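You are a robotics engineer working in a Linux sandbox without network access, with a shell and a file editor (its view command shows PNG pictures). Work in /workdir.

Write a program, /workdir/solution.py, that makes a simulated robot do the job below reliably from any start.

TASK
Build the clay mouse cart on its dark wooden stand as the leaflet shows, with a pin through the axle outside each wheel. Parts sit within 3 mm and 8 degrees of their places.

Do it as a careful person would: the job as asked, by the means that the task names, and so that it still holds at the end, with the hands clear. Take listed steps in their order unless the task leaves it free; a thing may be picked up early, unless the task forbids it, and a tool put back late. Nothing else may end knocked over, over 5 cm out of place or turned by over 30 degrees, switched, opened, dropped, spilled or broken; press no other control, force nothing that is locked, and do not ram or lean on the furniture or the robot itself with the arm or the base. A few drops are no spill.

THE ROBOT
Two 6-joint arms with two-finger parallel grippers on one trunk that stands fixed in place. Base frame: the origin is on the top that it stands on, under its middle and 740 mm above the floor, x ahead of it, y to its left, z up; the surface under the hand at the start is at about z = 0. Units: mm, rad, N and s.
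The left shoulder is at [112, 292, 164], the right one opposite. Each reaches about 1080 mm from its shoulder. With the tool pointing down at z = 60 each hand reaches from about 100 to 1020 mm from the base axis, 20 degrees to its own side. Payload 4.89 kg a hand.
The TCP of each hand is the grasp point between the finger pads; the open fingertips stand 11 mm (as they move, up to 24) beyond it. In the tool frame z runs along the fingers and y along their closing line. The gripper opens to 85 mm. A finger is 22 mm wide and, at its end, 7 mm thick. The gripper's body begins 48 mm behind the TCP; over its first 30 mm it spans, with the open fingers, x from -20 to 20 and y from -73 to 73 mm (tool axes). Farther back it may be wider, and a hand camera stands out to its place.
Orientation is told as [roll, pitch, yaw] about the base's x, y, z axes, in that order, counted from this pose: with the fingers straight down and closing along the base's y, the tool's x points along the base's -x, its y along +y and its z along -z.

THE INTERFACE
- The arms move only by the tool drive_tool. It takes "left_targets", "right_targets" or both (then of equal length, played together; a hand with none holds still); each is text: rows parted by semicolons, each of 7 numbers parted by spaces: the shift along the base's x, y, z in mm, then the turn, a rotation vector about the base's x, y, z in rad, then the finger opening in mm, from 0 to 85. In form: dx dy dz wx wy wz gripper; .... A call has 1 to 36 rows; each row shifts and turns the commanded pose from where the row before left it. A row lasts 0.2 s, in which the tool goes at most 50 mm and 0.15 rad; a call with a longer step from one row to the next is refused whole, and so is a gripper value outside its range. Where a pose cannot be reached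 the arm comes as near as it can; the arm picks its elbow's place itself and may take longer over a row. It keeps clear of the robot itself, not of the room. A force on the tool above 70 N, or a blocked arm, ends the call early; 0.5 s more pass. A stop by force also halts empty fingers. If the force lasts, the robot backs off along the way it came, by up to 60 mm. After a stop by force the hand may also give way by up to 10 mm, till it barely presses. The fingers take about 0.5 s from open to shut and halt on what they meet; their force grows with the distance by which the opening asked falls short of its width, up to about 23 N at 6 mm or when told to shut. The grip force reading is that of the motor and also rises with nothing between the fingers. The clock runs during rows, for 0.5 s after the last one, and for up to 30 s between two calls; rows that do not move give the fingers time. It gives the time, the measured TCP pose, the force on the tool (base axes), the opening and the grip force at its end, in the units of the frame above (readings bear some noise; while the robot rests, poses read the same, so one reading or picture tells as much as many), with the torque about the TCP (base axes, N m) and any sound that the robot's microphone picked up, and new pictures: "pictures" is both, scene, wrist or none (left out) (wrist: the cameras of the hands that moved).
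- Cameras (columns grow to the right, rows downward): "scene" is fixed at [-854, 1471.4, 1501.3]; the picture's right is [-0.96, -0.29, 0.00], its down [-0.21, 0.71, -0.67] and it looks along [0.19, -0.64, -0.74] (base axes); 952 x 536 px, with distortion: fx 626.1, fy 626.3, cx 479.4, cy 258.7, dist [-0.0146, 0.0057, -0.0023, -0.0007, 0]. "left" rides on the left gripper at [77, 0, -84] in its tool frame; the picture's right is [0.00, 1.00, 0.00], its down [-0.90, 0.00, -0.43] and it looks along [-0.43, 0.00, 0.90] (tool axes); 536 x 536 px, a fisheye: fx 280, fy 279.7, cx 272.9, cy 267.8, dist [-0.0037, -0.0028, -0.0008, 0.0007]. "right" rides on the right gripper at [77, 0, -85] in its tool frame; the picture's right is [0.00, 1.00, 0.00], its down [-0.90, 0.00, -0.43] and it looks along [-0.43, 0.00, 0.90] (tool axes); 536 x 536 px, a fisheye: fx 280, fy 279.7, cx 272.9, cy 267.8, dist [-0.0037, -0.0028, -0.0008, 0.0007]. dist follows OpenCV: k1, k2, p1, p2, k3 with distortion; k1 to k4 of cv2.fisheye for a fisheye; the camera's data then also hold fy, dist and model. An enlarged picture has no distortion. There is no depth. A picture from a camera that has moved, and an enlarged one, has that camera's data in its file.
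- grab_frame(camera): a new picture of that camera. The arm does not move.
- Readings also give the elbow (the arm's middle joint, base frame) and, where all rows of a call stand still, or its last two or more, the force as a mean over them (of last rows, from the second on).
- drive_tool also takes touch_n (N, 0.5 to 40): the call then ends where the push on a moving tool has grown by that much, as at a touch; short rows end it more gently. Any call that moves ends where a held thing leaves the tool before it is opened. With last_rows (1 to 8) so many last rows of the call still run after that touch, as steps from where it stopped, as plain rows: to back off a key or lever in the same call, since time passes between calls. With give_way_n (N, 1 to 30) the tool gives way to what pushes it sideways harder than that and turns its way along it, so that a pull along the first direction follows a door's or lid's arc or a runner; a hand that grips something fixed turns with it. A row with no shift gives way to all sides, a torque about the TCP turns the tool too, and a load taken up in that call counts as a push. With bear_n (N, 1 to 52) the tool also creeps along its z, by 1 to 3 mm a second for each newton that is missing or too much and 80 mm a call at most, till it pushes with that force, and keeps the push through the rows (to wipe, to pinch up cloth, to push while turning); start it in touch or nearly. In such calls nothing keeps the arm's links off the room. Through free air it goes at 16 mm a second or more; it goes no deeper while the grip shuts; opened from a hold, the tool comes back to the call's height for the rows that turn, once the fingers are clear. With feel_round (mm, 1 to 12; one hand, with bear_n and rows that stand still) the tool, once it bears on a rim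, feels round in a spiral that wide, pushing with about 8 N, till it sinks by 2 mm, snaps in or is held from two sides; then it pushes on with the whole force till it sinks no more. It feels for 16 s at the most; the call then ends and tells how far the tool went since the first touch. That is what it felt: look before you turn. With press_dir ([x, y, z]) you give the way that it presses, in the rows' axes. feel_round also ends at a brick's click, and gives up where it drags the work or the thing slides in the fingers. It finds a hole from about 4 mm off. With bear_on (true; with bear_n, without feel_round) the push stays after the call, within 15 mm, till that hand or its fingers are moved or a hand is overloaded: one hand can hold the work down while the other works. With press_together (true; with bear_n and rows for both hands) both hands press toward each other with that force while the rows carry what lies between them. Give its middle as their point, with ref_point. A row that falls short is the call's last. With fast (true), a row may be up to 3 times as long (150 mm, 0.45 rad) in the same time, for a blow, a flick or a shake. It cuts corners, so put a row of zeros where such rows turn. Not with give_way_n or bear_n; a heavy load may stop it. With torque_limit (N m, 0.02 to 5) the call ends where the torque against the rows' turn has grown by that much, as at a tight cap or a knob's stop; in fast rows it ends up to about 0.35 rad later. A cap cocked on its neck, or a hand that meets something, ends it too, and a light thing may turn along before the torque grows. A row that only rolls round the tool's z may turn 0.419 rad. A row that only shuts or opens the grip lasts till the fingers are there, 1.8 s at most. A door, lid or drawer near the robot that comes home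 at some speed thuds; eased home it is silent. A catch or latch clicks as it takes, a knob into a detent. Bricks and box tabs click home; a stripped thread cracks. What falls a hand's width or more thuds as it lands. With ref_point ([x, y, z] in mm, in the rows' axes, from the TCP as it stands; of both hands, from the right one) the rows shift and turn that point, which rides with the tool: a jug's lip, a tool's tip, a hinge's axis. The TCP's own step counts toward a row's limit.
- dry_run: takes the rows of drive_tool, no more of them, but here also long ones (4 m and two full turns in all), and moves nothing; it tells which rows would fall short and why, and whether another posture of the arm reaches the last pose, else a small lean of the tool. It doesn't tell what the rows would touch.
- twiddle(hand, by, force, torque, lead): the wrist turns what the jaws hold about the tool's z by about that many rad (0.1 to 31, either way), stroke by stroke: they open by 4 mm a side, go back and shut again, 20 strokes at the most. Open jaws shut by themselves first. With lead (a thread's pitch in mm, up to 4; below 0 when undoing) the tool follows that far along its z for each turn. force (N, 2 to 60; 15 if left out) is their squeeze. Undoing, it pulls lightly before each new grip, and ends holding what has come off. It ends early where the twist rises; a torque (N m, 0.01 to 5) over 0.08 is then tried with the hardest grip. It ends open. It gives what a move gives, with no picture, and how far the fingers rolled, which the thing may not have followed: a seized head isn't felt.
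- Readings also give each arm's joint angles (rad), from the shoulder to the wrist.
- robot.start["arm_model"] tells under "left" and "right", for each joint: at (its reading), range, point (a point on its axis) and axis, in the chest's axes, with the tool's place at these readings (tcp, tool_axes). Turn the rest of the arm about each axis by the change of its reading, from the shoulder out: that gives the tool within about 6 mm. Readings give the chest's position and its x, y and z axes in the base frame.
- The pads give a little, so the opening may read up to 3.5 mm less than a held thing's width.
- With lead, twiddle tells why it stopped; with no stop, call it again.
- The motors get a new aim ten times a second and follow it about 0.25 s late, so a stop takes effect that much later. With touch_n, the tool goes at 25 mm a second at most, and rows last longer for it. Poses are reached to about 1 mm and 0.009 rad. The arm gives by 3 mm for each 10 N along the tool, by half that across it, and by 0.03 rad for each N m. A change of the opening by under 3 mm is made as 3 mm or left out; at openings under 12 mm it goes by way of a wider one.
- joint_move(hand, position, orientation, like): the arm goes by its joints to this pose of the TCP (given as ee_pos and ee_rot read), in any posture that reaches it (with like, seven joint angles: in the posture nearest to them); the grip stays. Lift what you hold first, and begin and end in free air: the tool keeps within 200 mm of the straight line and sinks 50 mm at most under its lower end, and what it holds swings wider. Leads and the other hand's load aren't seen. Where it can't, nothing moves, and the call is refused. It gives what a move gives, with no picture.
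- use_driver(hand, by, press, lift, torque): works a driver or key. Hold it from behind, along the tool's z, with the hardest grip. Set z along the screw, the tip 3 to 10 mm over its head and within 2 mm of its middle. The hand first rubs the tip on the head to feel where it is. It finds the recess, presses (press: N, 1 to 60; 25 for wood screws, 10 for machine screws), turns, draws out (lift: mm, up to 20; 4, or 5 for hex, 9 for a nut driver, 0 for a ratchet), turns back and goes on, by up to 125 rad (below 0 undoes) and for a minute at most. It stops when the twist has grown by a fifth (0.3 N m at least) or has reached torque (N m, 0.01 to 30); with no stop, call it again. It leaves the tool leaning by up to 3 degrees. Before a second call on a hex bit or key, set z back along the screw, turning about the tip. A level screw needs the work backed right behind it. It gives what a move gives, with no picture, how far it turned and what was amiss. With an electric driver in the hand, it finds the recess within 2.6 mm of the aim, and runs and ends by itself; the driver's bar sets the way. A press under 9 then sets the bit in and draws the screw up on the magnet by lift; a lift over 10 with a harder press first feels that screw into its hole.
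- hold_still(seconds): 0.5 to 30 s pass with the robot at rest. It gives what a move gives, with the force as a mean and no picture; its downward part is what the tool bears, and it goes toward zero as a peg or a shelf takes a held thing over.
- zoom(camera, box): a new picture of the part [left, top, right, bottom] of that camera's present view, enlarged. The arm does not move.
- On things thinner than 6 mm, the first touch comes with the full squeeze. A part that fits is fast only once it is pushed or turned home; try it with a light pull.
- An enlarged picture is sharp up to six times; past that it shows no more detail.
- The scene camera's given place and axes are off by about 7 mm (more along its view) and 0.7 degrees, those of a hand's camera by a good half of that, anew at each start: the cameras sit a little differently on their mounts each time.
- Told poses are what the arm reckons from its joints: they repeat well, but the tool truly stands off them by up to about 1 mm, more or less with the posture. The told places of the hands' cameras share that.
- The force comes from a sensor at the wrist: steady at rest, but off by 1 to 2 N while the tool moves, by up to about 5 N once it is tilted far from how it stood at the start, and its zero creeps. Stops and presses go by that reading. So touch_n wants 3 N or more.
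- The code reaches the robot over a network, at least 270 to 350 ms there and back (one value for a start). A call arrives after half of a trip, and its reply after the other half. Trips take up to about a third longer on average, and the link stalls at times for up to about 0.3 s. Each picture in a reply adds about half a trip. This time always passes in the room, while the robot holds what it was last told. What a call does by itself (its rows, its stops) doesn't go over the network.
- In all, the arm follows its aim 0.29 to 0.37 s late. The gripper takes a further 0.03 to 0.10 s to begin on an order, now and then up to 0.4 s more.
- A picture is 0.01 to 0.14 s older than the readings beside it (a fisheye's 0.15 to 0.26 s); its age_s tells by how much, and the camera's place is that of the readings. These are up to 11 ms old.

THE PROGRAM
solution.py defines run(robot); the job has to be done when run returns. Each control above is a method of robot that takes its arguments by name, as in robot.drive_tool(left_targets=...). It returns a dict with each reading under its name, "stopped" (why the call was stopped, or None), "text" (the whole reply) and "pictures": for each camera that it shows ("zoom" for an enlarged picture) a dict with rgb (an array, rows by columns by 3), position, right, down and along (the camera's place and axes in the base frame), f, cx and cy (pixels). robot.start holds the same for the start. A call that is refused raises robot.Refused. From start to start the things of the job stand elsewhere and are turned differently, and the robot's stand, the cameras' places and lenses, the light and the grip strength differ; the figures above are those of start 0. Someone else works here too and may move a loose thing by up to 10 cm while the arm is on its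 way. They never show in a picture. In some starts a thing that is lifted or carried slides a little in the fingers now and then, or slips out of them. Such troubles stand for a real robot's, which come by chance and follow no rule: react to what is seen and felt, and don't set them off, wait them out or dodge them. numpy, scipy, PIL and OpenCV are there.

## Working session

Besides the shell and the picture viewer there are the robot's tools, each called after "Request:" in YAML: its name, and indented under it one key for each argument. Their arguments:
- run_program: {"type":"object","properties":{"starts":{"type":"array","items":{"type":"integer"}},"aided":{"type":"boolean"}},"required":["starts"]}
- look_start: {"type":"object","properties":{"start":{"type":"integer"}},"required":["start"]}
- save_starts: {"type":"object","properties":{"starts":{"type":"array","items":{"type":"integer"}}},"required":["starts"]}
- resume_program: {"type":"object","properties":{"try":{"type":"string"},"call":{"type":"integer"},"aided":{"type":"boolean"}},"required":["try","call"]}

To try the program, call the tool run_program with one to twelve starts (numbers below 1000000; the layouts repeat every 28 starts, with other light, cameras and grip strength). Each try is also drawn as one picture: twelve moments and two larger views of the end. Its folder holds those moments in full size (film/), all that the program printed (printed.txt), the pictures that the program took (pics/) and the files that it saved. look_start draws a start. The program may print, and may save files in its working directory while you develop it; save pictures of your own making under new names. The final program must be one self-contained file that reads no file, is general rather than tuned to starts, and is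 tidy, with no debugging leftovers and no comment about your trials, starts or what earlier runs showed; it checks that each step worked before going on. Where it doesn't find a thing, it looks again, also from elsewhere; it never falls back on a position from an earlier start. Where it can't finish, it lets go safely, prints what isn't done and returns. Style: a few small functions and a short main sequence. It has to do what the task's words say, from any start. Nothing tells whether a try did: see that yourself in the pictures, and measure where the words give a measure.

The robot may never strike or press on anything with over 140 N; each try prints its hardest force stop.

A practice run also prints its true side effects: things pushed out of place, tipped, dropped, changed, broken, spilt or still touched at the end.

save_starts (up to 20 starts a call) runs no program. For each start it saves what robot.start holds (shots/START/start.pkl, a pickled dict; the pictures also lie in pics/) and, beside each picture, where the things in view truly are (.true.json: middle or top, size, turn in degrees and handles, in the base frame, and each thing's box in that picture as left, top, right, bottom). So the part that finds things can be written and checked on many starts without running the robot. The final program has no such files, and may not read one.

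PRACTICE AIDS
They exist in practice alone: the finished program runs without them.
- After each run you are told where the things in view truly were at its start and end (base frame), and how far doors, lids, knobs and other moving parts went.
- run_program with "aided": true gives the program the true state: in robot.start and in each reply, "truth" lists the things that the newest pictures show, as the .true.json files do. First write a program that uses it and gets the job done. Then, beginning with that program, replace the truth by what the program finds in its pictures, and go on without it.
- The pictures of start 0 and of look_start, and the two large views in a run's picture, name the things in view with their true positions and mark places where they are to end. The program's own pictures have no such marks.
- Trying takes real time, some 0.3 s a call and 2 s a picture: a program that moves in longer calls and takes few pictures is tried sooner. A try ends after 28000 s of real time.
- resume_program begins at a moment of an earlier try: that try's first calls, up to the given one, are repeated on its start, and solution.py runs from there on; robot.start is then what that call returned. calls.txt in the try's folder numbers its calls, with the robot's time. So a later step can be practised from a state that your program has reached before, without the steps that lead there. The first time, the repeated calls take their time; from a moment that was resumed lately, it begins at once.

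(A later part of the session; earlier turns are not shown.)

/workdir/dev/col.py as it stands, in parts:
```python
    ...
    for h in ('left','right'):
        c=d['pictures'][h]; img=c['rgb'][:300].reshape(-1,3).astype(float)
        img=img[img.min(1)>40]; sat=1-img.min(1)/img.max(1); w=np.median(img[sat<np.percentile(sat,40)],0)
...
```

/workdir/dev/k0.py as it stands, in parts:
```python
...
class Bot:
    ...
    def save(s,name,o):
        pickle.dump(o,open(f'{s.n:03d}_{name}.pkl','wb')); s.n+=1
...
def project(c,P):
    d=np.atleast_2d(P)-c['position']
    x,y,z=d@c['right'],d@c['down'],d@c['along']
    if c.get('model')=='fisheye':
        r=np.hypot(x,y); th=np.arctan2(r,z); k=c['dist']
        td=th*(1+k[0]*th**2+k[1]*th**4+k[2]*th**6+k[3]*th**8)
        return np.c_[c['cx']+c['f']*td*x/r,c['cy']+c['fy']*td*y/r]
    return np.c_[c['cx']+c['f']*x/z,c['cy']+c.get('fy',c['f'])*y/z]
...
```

```bash
cd /workdir; cat > dev/vis0.py <<'E'
import numpy as np, cv2, pickle, glob
from scipy.spatial import ConvexHull
from scipy.spatial.transform import Rotation
from PIL import Image
np.set_printoptions(precision=2,suppress=True,linewidth=200)
inv=np.linalg.inv
def pose(at=(0,0,0),x=0,y=0,z=0):
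    T=np.eye(4); T[:3,:3]=Rotation.from_euler('xyz',[x,y,z],degrees=True).as_matrix(); T[:3,3]=at; return T
def step(v):
    T=np.eye(4); T[:3,:3]=Rotation.from_rotvec(v[3:]).as_matrix(); T[:3,3]=v[:3]; return T
def carry(T,p): return np.asarray(p)@T[:3,:3].T+T[:3,3]
class Piece:
    def __init__(s,colour,points):
        h=ConvexHull(points); s.colour=colour; s.points=h.points[h.vertices]; s.planes=np.unique(h.equations.round(4),axis=0)
def box(lo,hi,bevel=0.0):
    mid,half=(np.array(hi)+lo)/2,(np.array(hi)-lo)/2
    sg=np.array([[a,b,c] for a in(-1,1) for b in(-1,1) for c in(-1,1)])
    return np.vstack([mid+sg*(half-bevel*(1-e)) for e in np.eye(3)])
def turned(profile,n=24):
    a=np.arange(n)*2*np.pi/n
    return np.vstack([np.c_[r*np.cos(a),r*np.sin(a),np.full(n,z)] for r,z in profile])
def ball(mid,radii,n=16):
    t=np.linspace(0,np.pi,n//2+3)
    return turned(zip(np.sin(t),np.cos(t)),n)*radii+mid
COL={'red':(0,1.05,12,.35),'clay':(30,.72,9,.25),'orange':(43,.95,9,.3),'yellow':(79,1.15,9,.4),'green':(150,.72,20,.45),'dark':(25,.38,16,.4),'wood':(67,.31,14,.45)}
class View:
    def __init__(s,c,white=(0.03,0.14),hand=None):
        s.rgb=c['rgb']; s.hand=hand
        s.T=np.eye(4); s.T[:3,:3]=Rotation.from_matrix(np.c_[c['right'],c['down'],c['along']]).as_matrix(); s.T[:3,3]=c['position']
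        s.f,s.c=c['f'],np.array([c['cx'],c['cy']])
        s.img=cv2.GaussianBlur(np.float32(s.rgb),(0,0),1.0); s.white=white
    def px(s,P): return s.c+s.f*P[...,:2]/P[...,2:]
def match(rgb,colour,white):
    l=np.log(rgb+8); a,b=l[...,0]-l[...,1]-white[0],l[...,1]-l[...,2]-white[1]
    if colour=='hole': return np.clip((4.1-l.mean(-1))/.4,0,1)
    h,m,sh,sm=COL[colour]
    return np.exp(-.5*(((np.degrees(np.arctan2(b,a))-h)/sh)**2+(np.log(np.hypot(a,b)/m+1e-3)/sm)**2))
def outline(pieces,M,view,gap=5,keep_same=False):
    """M: model->camera"""
    eye=inv(M)[:3,3]; X,N,I=[],[],[]
    for i,p in enumerate(pieces):
        P=carry(M,p.points)
        if P[:,2].min()<10: continue
        uv=view.px(P); k=cv2.convexHull(np.float32(uv),returnPoints=False).ravel(); k=np.r_[k,k[0]]
        d=np.diff(uv[k],axis=0); l=np.hypot(*d.T)+1e-9; s=np.r_[0,np.cumsum(l)]
        at=np.arange(gap/2,s[-1],gap); j=np.searchsorted(s,at)-1; t=(at-s[j])/l[j]
        t=t*P[k[j],2]/(t*P[k[j],2]+(1-t)*P[k[j+1],2])
        X.append(p.points[k[j]]*(1-t[:,None])+p.points[k[j+1]]*t[:,None]); N.append(np.c_[d[j,1],-d[j,0]]/l[j,None]); I.append(np.full(len(j),i))
    X,N,I=np.vstack(X),np.vstack(N),np.concatenate(I)
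    uv=view.px(carry(M,X)); ok=((uv>6)&(uv<530)).all(1); X,N,I=X[ok],N[ok],I[ok]
    ok=np.ones(len(X),bool); cols=np.array([p.colour for p in pieces])[I]
    for i,p in enumerate(pieces):
        h=p.planes[:,:3]@eye+p.planes[:,3]+0.05; r=(X-eye)@p.planes[:,:3].T
        with np.errstate(all='ignore'): t=-h/r
        tin=np.where(r<0,t,-9).max(1); tout=np.where(r>0,t,9).min(1)
        ok&=~((tin<tout)&(I!=i)&((tin<1)|((cols==p.colour)&(not keep_same))))
    return X[ok],N[ok],I[ok]
def edges(view,uv,N,cols,reach):
    k=np.arange(-reach-4,reach+5); at=np.float32(uv[:,None]+N[:,None]*k[:,None])
    prof=cv2.remap(view.img,at[...,0],at[...,1],cv2.INTER_LINEAR,borderMode=cv2.BORDER_REPLICATE)
    P=np.zeros(prof.shape[:2])
    for c in set(cols): P[cols==c]=np.sqrt(match(prof[cols==c],c,view.white))
    g=np.sqrt(prof+4); g=np.linalg.norm(g[:,5:-3]-g[:,3:-5],axis=2)
    score=g/(g+1)*(P[:,:-8]+P[:,1:-7]+P[:,2:-6])/3*(1-.7*(P[:,8:]+P[:,7:-1])/2)
    peak=(g[:,1:-1]>=g[:,2:])&(g[:,1:-1]>=g[:,:-2]); kk=k[5:-5]
    j=np.argmax(score[:,1:-1]*peak*np.exp(-(kk/reach)**2),1); i=np.arange(len(uv))
    a,b,c=g[i,j],g[i,j+1],g[i,j+2]
    return kk[j]+np.clip(.5*(a-c)/(a-2*b+c-1e-6),-.5,.5),score[i,j+1]*peak[i,j]
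def load(f):
    o=pickle.load(open(f,'rb')); v=View(list(o['pictures'].values())[0]); v.name=f; return v
def draw(view,pieces,M,scale=1,keep_same=True,found=False):
    im=cv2.resize(view.rgb,None,fx=scale,fy=scale,interpolation=cv2.INTER_CUBIC).copy()
    X,N,I=outline(pieces,M,view,5,keep_same); uv=view.px(carry(M,X))
    for p in uv: cv2.circle(im,tuple(np.round(((p+.5)*scale-.5)*16).astype(int)),12,(0,255,255),-1,cv2.LINE_AA,4)
    return im
def sheet(ims,out,cols=3):
    h,w=ims[0].shape[:2]; n=(len(ims)+cols-1)//cols; S=np.zeros((n*h,cols*w,3),np.uint8)
    for i,a in enumerate(ims): S[i//cols*h:i//cols*h+h,i%cols*w:i%cols*w+w]=a
    Image.fromarray(S).save(out)
def shape_fit(make,par,free,views,Ms,reaches=(30,20,12,8,5,4,4),keep_same=False):
    """every view has its own model->camera pose; shape parameters are shared"""
    par=dict(par); Ms=list(Ms); n=len(free)
    for it,reach in enumerate(reaches):
        pieces=make(**par); A=[];b=[]
        alt=[make(**{**par,k:par[k]+.02}) for k in free]
        for vi,v in enumerate(views):
            M=Ms[vi]; X,N,I=outline(pieces,M,v,4,keep_same); P=carry(M,X); uv=v.px(P)
            e,w=edges(v,uv,N,np.array([p.colour for p in pieces])[I],reach)
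            g=np.c_[N,-(N*P[:,:2]).sum(1)/P[:,2]]*(v.f/P[:,2:]); gm=g@M[:3,:3]
            J=np.zeros((len(X),n+6*len(views))); J[:,n+6*vi:n+6*vi+6]=np.c_[gm,np.cross(X,gm)]
            for j in range(n):
                for i in set(I):
                    s=I==i; nn=N[s].T
                    J[s,j]=((v.px(carry(M,alt[j][i].points))@nn).max(0)-(v.px(carry(M,pieces[i].points))@nn).max(0))/.02
            w=np.minimum(w/.2,1)/(1+(e/(reach/3))**2); A.append(J*np.sqrt(w)[:,None]); b.append(e*np.sqrt(w))
        A=np.vstack(A); b=np.concatenate(b)
        damp=np.r_[np.full(n,1e6 if it<2 else 2),np.tile([.3,.3,.3,1e3,1e3,1e3],len(views))]
        H=A.T@A+np.diag(damp); x=np.linalg.solve(H,A.T@b)
        for j,k in enumerate(free): par[k]+=x[j]
        Ms=[M@step(x[n+6*i:n+6*i+6]) for i,M in enumerate(Ms)]
    print('rms',np.sqrt(np.mean(b**2)),{k:f'{par[k]:.2f}+-{np.sqrt(inv(H)[j,j]):.2f}' for j,k in enumerate(free)})
    return par,Ms
E
cat > dev/m_body.py <<'E'
from vis0 import *
def body(dl=75,dr=75,dw=28,dt=14,db=1.5,bx=11,by=40,bz=20,bb=1.5,az=10,ar=6,at=71,ae=4,hy=66,hr=2.6,px=-8,pw=5,ph=7,pt=3.2,ph2=11,sx=-60,sr0=13,sr1=11,sh=22,shr=4.3,ax=46,mx=55,ma=24,mb=16.5,mz=10,mc=14,hx=73,hz=19,hrad=13,nx=100,nz=14,ux=18,ur=4):
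    P=[Piece('clay',box([-dr,-dw,0],[dl,dw,dt],db))]
    for x in(-ax,ax):
        P.append(Piece('clay',box([x-bx,-by,-bz],[x+bx,by,0],bb)))
        P.append(Piece('wood',carry(pose([x,0,-az],x=90),turned([(ae,-77),(ar,-at),(ar,at),(ae,77)]))))
        for y in(-hy,hy):
            r=turned([(hr,0)],16); r[:,2]=np.sqrt((ar+.1)**2-r[:,0]**2)
            P.append(Piece('hole',r+[x,y,-az]))
    P.append(Piece('wood',np.vstack([box([px-pw,-pw,dt],[px+pw,pw,dt+ph]),box([px-pt,-pt,dt],[px+pt,pt,dt+ph2])])))
    P.append(Piece('clay',turned([(sr0,dt),(sr1,dt+sh)])+[sx,0,0]))
    P.append(Piece('hole',turned([(shr,dt+sh),(shr,dt+sh+.1)])+[sx,0,0]))
    P.append(Piece('clay',ball([mx,0,dt+mz],[ma,mb,mc],24)))
    P.append(Piece('clay',np.vstack([ball([hx,0,dt+hz],[hrad]*3),ball([nx-2,0,dt+nz],[2]*3)])))
    for x in(-ux,ux): P.append(Piece('hole',turned([(ur,0),(ur,-.1)])+[x,0,0]))
    return P
import inspect
def defaults(f): return {k:v.default for k,v in inspect.signature(f).parameters.items()}
def fname(r,i): return glob.glob(f'/workdir/runs/{r}/{i:03d}_*.pkl')[0]
if __name__=='__main__':
    V=[load(fname('005_start2',i)) for i in (23,24,25,26,27,28,29,30,31,32,33,34)]
    T=pose([322,453,32],z=-110)@pose([-13,0,0]); Ms=[inv(v.T)@T for v in V]
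    DOWN=pose(y=180)
    for i,R in zip((1,2,3,4,5,7),(pose(),pose(z=-90),pose(y=-40,z=-90),pose(x=-40),pose(x=-70),pose(x=-70))):
        v=load(fname('006_start11',i)); V.append(v); Ms.append(inv(v.T)@pose([380,150,300])@R@pose([0,0,-14]))
    par=defaults(body)
    par,Ms=shape_fit(body,par,[],V,Ms,(40,30,20,12,8))
    sheet([draw(v,body(**par),M) for v,M in zip(V,Ms)][:16],'/workdir/pics/a.png',4)
E
cd dev; time python3 m_body.py
```

```text
rms 1.3414905543550968 {}
real	0m5.079s
user	0m6.413s
sys	0m0.228s
```

View /workdir/pics/a.png

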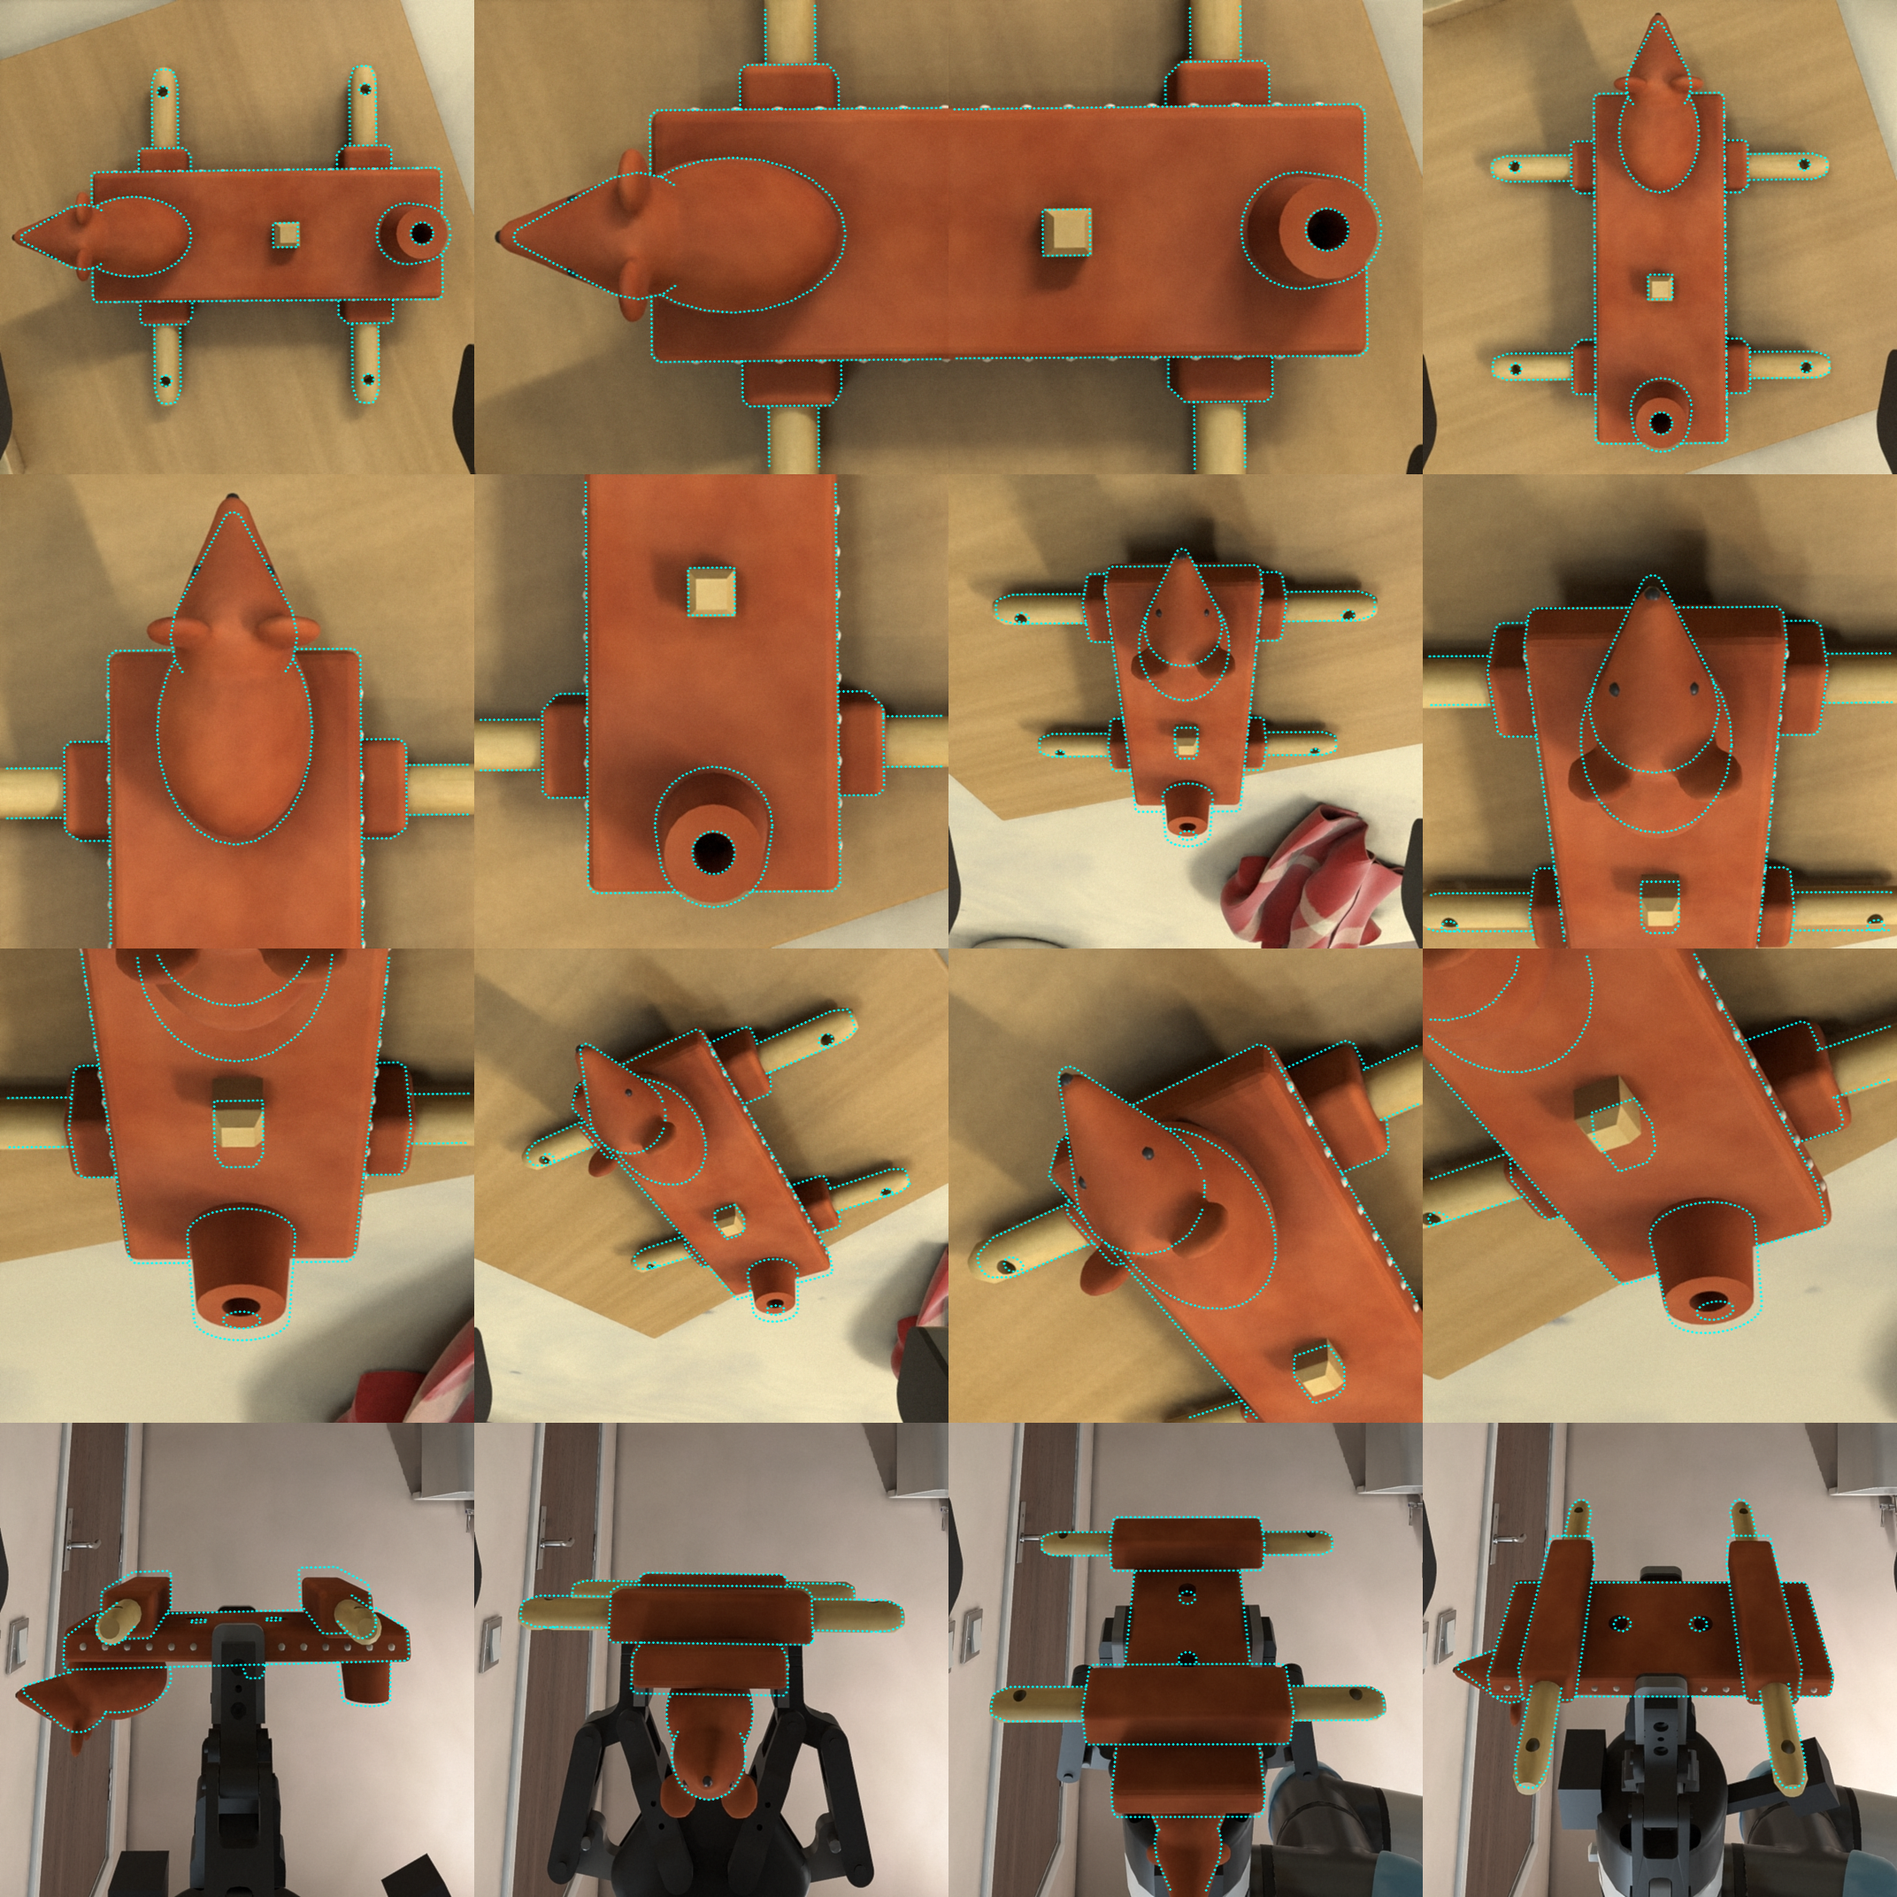

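```bash
cd /workdir; ls; ls dev runs; wc -l dev/*.py
```

```text
dev
mont.py
pics
pk2png.py
runs
shots
solution.py
start0
tr.py
dev:
cls.py
col.py
e1.py
e2.py
e3.py
k0.py
kin0.py
lib0.py
m_body.py
tri.py
vis0.py

runs:
002_start1
004_start2
005_start2
006_start11
   16 dev/cls.py
   31 dev/col.py
   20 dev/e1.py
   27 dev/e2.py
   50 dev/e3.py
   93 dev/k0.py
   38 dev/kin0.py
   55 dev/lib0.py
   28 dev/m_body.py
   15 dev/tri.py
  102 dev/vis0.py
  475 total
```

```bash
cd /workdir; cat dev/lib0.py dev/kin0.py
```

```text
import pickle, time, os
import numpy as np, cv2
from scipy.spatial.transform import Rotation as Rot
DOWN = np.diag([-1.0, 1.0, -1.0])
def rpy(r,p,y): return Rot.from_euler('xyz',[r,p,y]).as_matrix()@DOWN
def ori(yaw=0,pitch=0,roll=0): return rpy(np.radians(roll),np.radians(pitch),np.radians(yaw))
class Bot:
    def __init__(s,robot):
        s.r=robot; s.last=robot.start; s.g={'left':85.,'right':85.}; s.n=0
    def pose(s,h):
        return np.array(s.last[h+'_ee_pos'],float), rpy(*s.last[h+'_ee_rot'])
    def rows(s,h,p,R,g=None,step=40,ang=0.13):
        p0,R0=s.pose(h)
        if g is not None: s.g[h]=g
        d=np.array(p,float)-p0; w=Rot.from_matrix(R@R0.T).as_rotvec()
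        n=int(max(1,np.ceil(np.linalg.norm(d)/step),np.ceil(np.linalg.norm(w)/ang)))
        return [list(d/n)+list(w/n)+[s.g[h]]]*n
    def drive(s,h,rows,**k):
        for i in range(0,len(rows),36):
            t=';'.join(' '.join('%.5f'%v for v in r) for r in rows[i:i+36])
            s.last=s.r.drive_tool(**{h+'_targets':t},**k)
        return s.last
    def go(s,h,p,R,g=None,step=40,**k):
        o=s.drive(h,s.rows(h,p,R,g,step),**k)
        q,Q=s.pose(h)
        print('go',h,np.round(p,1),'err',np.round(q-p,1),np.round(np.degrees(Rot.from_matrix(Q@R.T).as_rotvec()),2),o['stopped'],'t',o['time'])
        return o
    def save(s,name,o):
        pickle.dump(o,open(f'{s.n:03d}_{name}.pkl','wb')); s.n+=1
    def shot(s,h,name):
        o=s.r.grab_frame(camera=h); o['pose']=s.pose(h); s.save(name,o); return o
    def zoom(s,h,box,name):
        o=s.r.zoom(camera=h,box=[int(v) for v in box]); o['pose']=s.pose(h); s.save(name,o); return o
def project(c,P):
    d=np.atleast_2d(P)-c['position']
    x,y,z=d@c['right'],d@c['down'],d@c['along']
    if c.get('model')=='fisheye':
        r=np.hypot(x,y); th=np.arctan2(r,z); k=c['dist']
        td=th*(1+k[0]*th**2+k[1]*th**4+k[2]*th**6+k[3]*th**8)
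        return np.c_[c['cx']+c['f']*td*x/r,c['cy']+c['fy']*td*y/r]
    return np.c_[c['cx']+c['f']*x/z,c['cy']+c.get('fy',c['f'])*y/z]
CAMP=np.array([77,0,-84.5]); CAMD=np.array([-0.431,0,0.902])
def look_pose(P,R,dist):
    return np.array(P,float)-R@(CAMP+CAMD*dist)
def cam_of(b,h):
    c=dict(b.r.start['pictures'][h]); s=b.r.start
    p0=np.array(s[h+'_ee_pos']); R0=rpy(*s[h+'_ee_rot']); p,R=b.pose(h); T=R@R0.T
    c['position']=p+T@(c['position']-p0)
    for k in ('right','down','along'): c[k]=T@c[k]
    return c
def zoom_at(b,h,P,size,name):
    c=cam_of(b,h); u,v=project(c,P)[0]; r=c['f']*np.arctan(size/2/np.linalg.norm(np.array(P)-c['position']))
    r=max(r,8)
    return b.zoom(h,[max(0,u-r),max(0,v-r),min(536,u+r),min(536,v+r)],name)
def T(o,name): return [t for t in o['truth'] if t['name']==name]
SIDE={'left':-1,'right':1}
def Rx(a): c,s=np.cos(a),np.sin(a); return np.array([[1,0,0],[0,c,-s],[0,s,c]])
def Ry(a): c,s=np.cos(a),np.sin(a); return np.array([[c,0,s],[0,1,0],[-s,0,c]])
def Rz(a): c,s=np.cos(a),np.sin(a); return np.array([[c,-s,0],[s,c,0],[0,0,1]])
LIM=np.array([[-2.967,2.967],[-1.658,1.954],[0.035,2.862],[-1.15,4.76],[0.15,2.967],[-3.054,3.054]])
def fk(h,q):
    s=SIDE[h]; al=q[1]+q[2]-q[3]; Z=Rz(s*q[0])
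    R=Z@Ry(al)@Rx(-s*(q[4]-np.pi/2))@Rz(-s*q[5])@DOWN
    W=np.array([60,-420*s,164])+Z@np.array([425*np.sin(q[1])+392.2*np.sin(q[1]+q[2])+100*np.cos(al),s*134,425*np.cos(q[1])+392.2*np.cos(q[1]+q[2])-100*np.sin(al)])
    return W+242*R[:,2],R
def ik(h,p,R):
    s=SIDE[h]; W=np.array(p)-242*R[:,2]-[60,-420*s,164]; D=np.hypot(W[0],W[1])
    if D<140: return None
    psi=np.arctan2(W[1],W[0])-s*np.arcsin(134/D)
    M=Rz(-psi)@R@DOWN
    al,be,ga=np.arctan2(M[0,2],M[2,2]),-np.arcsin(M[1,2]),np.arctan2(M[1,0],M[1,1])
    f,z=np.sqrt(D*D-134**2)-100*np.cos(al),W[2]+100*np.sin(al)
    c=(f*f+z*z-425**2-392.2**2)/(2*425*392.2)
    if abs(c)>1: return None
    e=np.arccos(c); j2=np.arctan2(f,z)-np.arctan2(392.2*np.sin(e),425+392.2*c)
    q=np.array([s*psi,j2,e,j2+e-al,np.pi/2-s*be,-s*ga])
    return q if np.all(q>LIM[:,0]) and np.all(q<LIM[:,1]) else None
def elbow(h,q):
    s=SIDE[h]; return np.array([60,-420*s,164])+Rz(s*q[0])@np.array([425*np.sin(q[1]),s*7,425*np.cos(q[1])])
def goj(b,h,p,R,g=None,**k):
    q0=ik(h,*b.pose(h)); q1=ik(h,p,R)
    if q1 is None: print('UNREACHABLE',h,np.round(p)); return None
    if elbow(h,q1)[1]<-465: print('SHELF',np.round(p),elbow(h,q1)); return None
    if g is not None: b.g[h]=g
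    n=1
    while True:
        P=[b.pose(h)]+[fk(h,q0+(q1-q0)*t) for t in np.linspace(0,1,n+1)[1:]]
        rows=[list(B[0]-A[0])+list(Rot.from_matrix(B[1]@A[1].T).as_rotvec())+[b.g[h]] for A,B in zip(P,P[1:])]
        if all(np.linalg.norm(r[:3])<45 and np.linalg.norm(r[3:6])<0.14 for r in rows): break
        n+=1
    o=b.drive(h,rows,**k); q,Q=b.pose(h)
    print('goj',h,np.round(p,1),'err',np.round(q-p,1),np.round(np.degrees(Rot.from_matrix(Q@R.T).as_rotvec()),2),o['stopped'],'t',o['time'],'dq',np.round(np.delete(o[h+'_joint angles'],2)-q1,3))
    return o
```

```bash
cd /workdir; cat dev/vis0.py dev/m_body.py; cat tr.py mont.py
```

```text
import numpy as np, cv2, pickle, glob
from scipy.spatial import ConvexHull
from scipy.spatial.transform import Rotation
from PIL import Image
np.set_printoptions(precision=2,suppress=True,linewidth=200)
inv=np.linalg.inv
def pose(at=(0,0,0),x=0,y=0,z=0):
    T=np.eye(4); T[:3,:3]=Rotation.from_euler('xyz',[x,y,z],degrees=True).as_matrix(); T[:3,3]=at; return T
def step(v):
    T=np.eye(4); T[:3,:3]=Rotation.from_rotvec(v[3:]).as_matrix(); T[:3,3]=v[:3]; return T
def carry(T,p): return np.asarray(p)@T[:3,:3].T+T[:3,3]
class Piece:
    def __init__(s,colour,points):
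        h=ConvexHull(points); s.colour=colour; s.points=h.points[h.vertices]; s.planes=np.unique(h.equations.round(4),axis=0)
def box(lo,hi,bevel=0.0):
    mid,half=(np.array(hi)+lo)/2,(np.array(hi)-lo)/2
    sg=np.array([[a,b,c] for a in(-1,1) for b in(-1,1) for c in(-1,1)])
    return np.vstack([mid+sg*(half-bevel*(1-e)) for e in np.eye(3)])
def turned(profile,n=24):
    a=np.arange(n)*2*np.pi/n
    return np.vstack([np.c_[r*np.cos(a),r*np.sin(a),np.full(n,z)] for r,z in profile])
def ball(mid,radii,n=16):
    t=np.linspace(0,np.pi,n//2+3)
    return turned(zip(np.sin(t),np.cos(t)),n)*radii+mid
COL={'red':(0,1.05,12,.35),'clay':(30,.72,9,.25),'orange':(43,.95,9,.3),'yellow':(79,1.15,9,.4),'green':(150,.72,20,.45),'dark':(25,.38,16,.4),'wood':(67,.31,14,.45)}
class View:
    def __init__(s,c,white=(0.03,0.14),hand=None):
        s.rgb=c['rgb']; s.hand=hand
        s.T=np.eye(4); s.T[:3,:3]=Rotation.from_matrix(np.c_[c['right'],c['down'],c['along']]).as_matrix(); s.T[:3,3]=c['position']
        s.f,s.c=c['f'],np.array([c['cx'],c['cy']])
        s.img=cv2.GaussianBlur(np.float32(s.rgb),(0,0),1.0); s.white=white
    def px(s,P): return s.c+s.f*P[...,:2]/P[...,2:]
def match(rgb,colour,white):
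    l=np.log(rgb+8); a,b=l[...,0]-l[...,1]-white[0],l[...,1]-l[...,2]-white[1]
    if colour=='hole': return np.clip((4.1-l.mean(-1))/.4,0,1)
    h,m,sh,sm=COL[colour]
    return np.exp(-.5*(((np.degrees(np.arctan2(b,a))-h)/sh)**2+(np.log(np.hypot(a,b)/m+1e-3)/sm)**2))
def outline(pieces,M,view,gap=5,keep_same=False):
    """M: model->camera"""
    eye=inv(M)[:3,3]; X,N,I=[],[],[]
    for i,p in enumerate(pieces):
        P=carry(M,p.points)
        if P[:,2].min()<10: continue
        uv=view.px(P); k=cv2.convexHull(np.float32(uv),returnPoints=False).ravel(); k=np.r_[k,k[0]]
        d=np.diff(uv[k],axis=0); l=np.hypot(*d.T)+1e-9; s=np.r_[0,np.cumsum(l)]
        at=np.arange(gap/2,s[-1],gap); j=np.searchsorted(s,at)-1; t=(at-s[j])/l[j]
        t=t*P[k[j],2]/(t*P[k[j],2]+(1-t)*P[k[j+1],2])
        X.append(p.points[k[j]]*(1-t[:,None])+p.points[k[j+1]]*t[:,None]); N.append(np.c_[d[j,1],-d[j,0]]/l[j,None]); I.append(np.full(len(j),i))
    X,N,I=np.vstack(X),np.vstack(N),np.concatenate(I)
    uv=view.px(carry(M,X)); ok=((uv>6)&(uv<530)).all(1); X,N,I=X[ok],N[ok],I[ok]
    ok=np.ones(len(X),bool); cols=np.array([p.colour for p in pieces])[I]
    for i,p in enumerate(pieces):
        h=p.planes[:,:3]@eye+p.planes[:,3]+0.05; r=(X-eye)@p.planes[:,:3].T
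        with np.errstate(all='ignore'): t=-h/r
        tin=np.where(r<0,t,-9).max(1); tout=np.where(r>0,t,9).min(1)
        ok&=~((tin<tout)&(I!=i)&((tin<1)|((cols==p.colour)&(not keep_same))))
    return X[ok],N[ok],I[ok]
def edges(view,uv,N,cols,reach):
    k=np.arange(-reach-4,reach+5); at=np.float32(uv[:,None]+N[:,None]*k[:,None])
    prof=cv2.remap(view.img,at[...,0],at[...,1],cv2.INTER_LINEAR,borderMode=cv2.BORDER_REPLICATE)
    P=np.zeros(prof.shape[:2])
    for c in set(cols): P[cols==c]=np.sqrt(match(prof[cols==c],c,view.white))
    g=np.sqrt(prof+4); g=np.linalg.norm(g[:,5:-3]-g[:,3:-5],axis=2)
    score=g/(g+1)*(P[:,:-8]+P[:,1:-7]+P[:,2:-6])/3*(1-.7*(P[:,8:]+P[:,7:-1])/2)
    peak=(g[:,1:-1]>=g[:,2:])&(g[:,1:-1]>=g[:,:-2]); kk=k[5:-5]
    j=np.argmax(score[:,1:-1]*peak*np.exp(-(kk/reach)**2),1); i=np.arange(len(uv))
    a,b,c=g[i,j],g[i,j+1],g[i,j+2]
    return kk[j]+np.clip(.5*(a-c)/(a-2*b+c-1e-6),-.5,.5),score[i,j+1]*peak[i,j]
def load(f):
    o=pickle.load(open(f,'rb')); v=View(list(o['pictures'].values())[0]); v.name=f; return v
def draw(view,pieces,M,scale=1,keep_same=True,found=False):
    im=cv2.resize(view.rgb,None,fx=scale,fy=scale,interpolation=cv2.INTER_CUBIC).copy()
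    X,N,I=outline(pieces,M,view,5,keep_same); uv=view.px(carry(M,X))
    for p in uv: cv2.circle(im,tuple(np.round(((p+.5)*scale-.5)*16).astype(int)),12,(0,255,255),-1,cv2.LINE_AA,4)
    return im
def sheet(ims,out,cols=3):
    h,w=ims[0].shape[:2]; n=(len(ims)+cols-1)//cols; S=np.zeros((n*h,cols*w,3),np.uint8)
    for i,a in enumerate(ims): S[i//cols*h:i//cols*h+h,i%cols*w:i%cols*w+w]=a
    Image.fromarray(S).save(out)
def shape_fit(make,par,free,views,Ms,reaches=(30,20,12,8,5,4,4),keep_same=False):
    """every view has its own model->camera pose; shape parameters are shared"""
    par=dict(par); Ms=list(Ms); n=len(free)
    for it,reach in enumerate(reaches):
        pieces=make(**par); A=[];b=[]
        alt=[make(**{**par,k:par[k]+.02}) for k in free]
        for vi,v in enumerate(views):
            M=Ms[vi]; X,N,I=outline(pieces,M,v,4,keep_same); P=carry(M,X); uv=v.px(P)
            e,w=edges(v,uv,N,np.array([p.colour for p in pieces])[I],reach)
            g=np.c_[N,-(N*P[:,:2]).sum(1)/P[:,2]]*(v.f/P[:,2:]); gm=g@M[:3,:3]
            J=np.zeros((len(X),n+6*len(views))); J[:,n+6*vi:n+6*vi+6]=np.c_[gm,np.cross(X,gm)]
            for j in range(n):
                for i in set(I):
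                    s=I==i; nn=N[s].T
                    J[s,j]=((v.px(carry(M,alt[j][i].points))@nn).max(0)-(v.px(carry(M,pieces[i].points))@nn).max(0))/.02
            w=np.minimum(w/.2,1)/(1+(e/(reach/3))**2); A.append(J*np.sqrt(w)[:,None]); b.append(e*np.sqrt(w))
        A=np.vstack(A); b=np.concatenate(b)
        damp=np.r_[np.full(n,1e6 if it<2 else 2),np.tile([.3,.3,.3,1e3,1e3,1e3],len(views))]
        H=A.T@A+np.diag(damp); x=np.linalg.solve(H,A.T@b)
        for j,k in enumerate(free): par[k]+=x[j]
        Ms=[M@step(x[n+6*i:n+6*i+6]) for i,M in enumerate(Ms)]
    print('rms',np.sqrt(np.mean(b**2)),{k:f'{par[k]:.2f}+-{np.sqrt(inv(H)[j,j]):.2f}' for j,k in enumerate(free)})
    return par,Ms
from vis0 import *
def body(dl=75,dr=75,dw=28,dt=14,db=1.5,bx=11,by=40,bz=20,bb=1.5,az=10,ar=6,at=71,ae=4,hy=66,hr=2.6,px=-8,pw=5,ph=7,pt=3.2,ph2=11,sx=-60,sr0=13,sr1=11,sh=22,shr=4.3,ax=46,mx=55,ma=24,mb=16.5,mz=10,mc=14,hx=73,hz=19,hrad=13,nx=100,nz=14,ux=18,ur=4):
    P=[Piece('clay',box([-dr,-dw,0],[dl,dw,dt],db))]
    for x in(-ax,ax):
        P.append(Piece('clay',box([x-bx,-by,-bz],[x+bx,by,0],bb)))
        P.append(Piece('wood',carry(pose([x,0,-az],x=90),turned([(ae,-77),(ar,-at),(ar,at),(ae,77)]))))
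        for y in(-hy,hy):
            r=turned([(hr,0)],16); r[:,2]=np.sqrt((ar+.1)**2-r[:,0]**2)
            P.append(Piece('hole',r+[x,y,-az]))
    P.append(Piece('wood',np.vstack([box([px-pw,-pw,dt],[px+pw,pw,dt+ph]),box([px-pt,-pt,dt],[px+pt,pt,dt+ph2])])))
    P.append(Piece('clay',turned([(sr0,dt),(sr1,dt+sh)])+[sx,0,0]))
    P.append(Piece('hole',turned([(shr,dt+sh),(shr,dt+sh+.1)])+[sx,0,0]))
    P.append(Piece('clay',ball([mx,0,dt+mz],[ma,mb,mc],24)))
    P.append(Piece('clay',np.vstack([ball([hx,0,dt+hz],[hrad]*3),ball([nx-2,0,dt+nz],[2]*3)])))
    for x in(-ux,ux): P.append(Piece('hole',turned([(ur,0),(ur,-.1)])+[x,0,0]))
    return P
import inspect
def defaults(f): return {k:v.default for k,v in inspect.signature(f).parameters.items()}
def fname(r,i): return glob.glob(f'/workdir/runs/{r}/{i:03d}_*.pkl')[0]
if __name__=='__main__':
    V=[load(fname('005_start2',i)) for i in (23,24,25,26,27,28,29,30,31,32,33,34)]
    T=pose([322,453,32],z=-110)@pose([-13,0,0]); Ms=[inv(v.T)@T for v in V]
    DOWN=pose(y=180)
    for i,R in zip((1,2,3,4,5,7),(pose(),pose(z=-90),pose(y=-40,z=-90),pose(x=-40),pose(x=-70),pose(x=-70))):
        v=load(fname('006_start11',i)); V.append(v); Ms.append(inv(v.T)@pose([380,150,300])@R@pose([0,0,-14]))
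    par=defaults(body)
    par,Ms=shape_fit(body,par,[],V,Ms,(40,30,20,12,8))
    sheet([draw(v,body(**par),M) for v,M in zip(V,Ms)][:16],'/workdir/pics/a.png',4)
import json,pickle
def truth(s):
    seen={}
    for c in ['right','left','scene']:
        for t in json.load(open(f'/workdir/shots/{s}/pics/000_{c}.true.json'))['things']:
            seen[(t['name'],tuple(t['centre']))]=t
    return [t for k,t in sorted(seen.items())]
import sys
from PIL import Image, ImageDraw
out=sys.argv[1]; cols=int(sys.argv[2]); size=int(sys.argv[3]); rot=int(sys.argv[4]); fs=sys.argv[5:]
rows=(len(fs)+cols-1)//cols
im=Image.new('RGB',(size*cols,size*rows))
for i,f in enumerate(fs):
    a=Image.open(f).convert('RGB').rotate(rot); a.thumbnail((size,size)) if max(a.size)>=size else None
    if max(a.size)<size: a=a.resize((size,size*a.size[1]//a.size[0]),Image.BICUBIC)
    ImageDraw.Draw(a).text((3,3),f.split('/')[-1],fill=(255,0,255))
    im.paste(a,((i%cols)*size,(i//cols)*size))
im.save(out)
```

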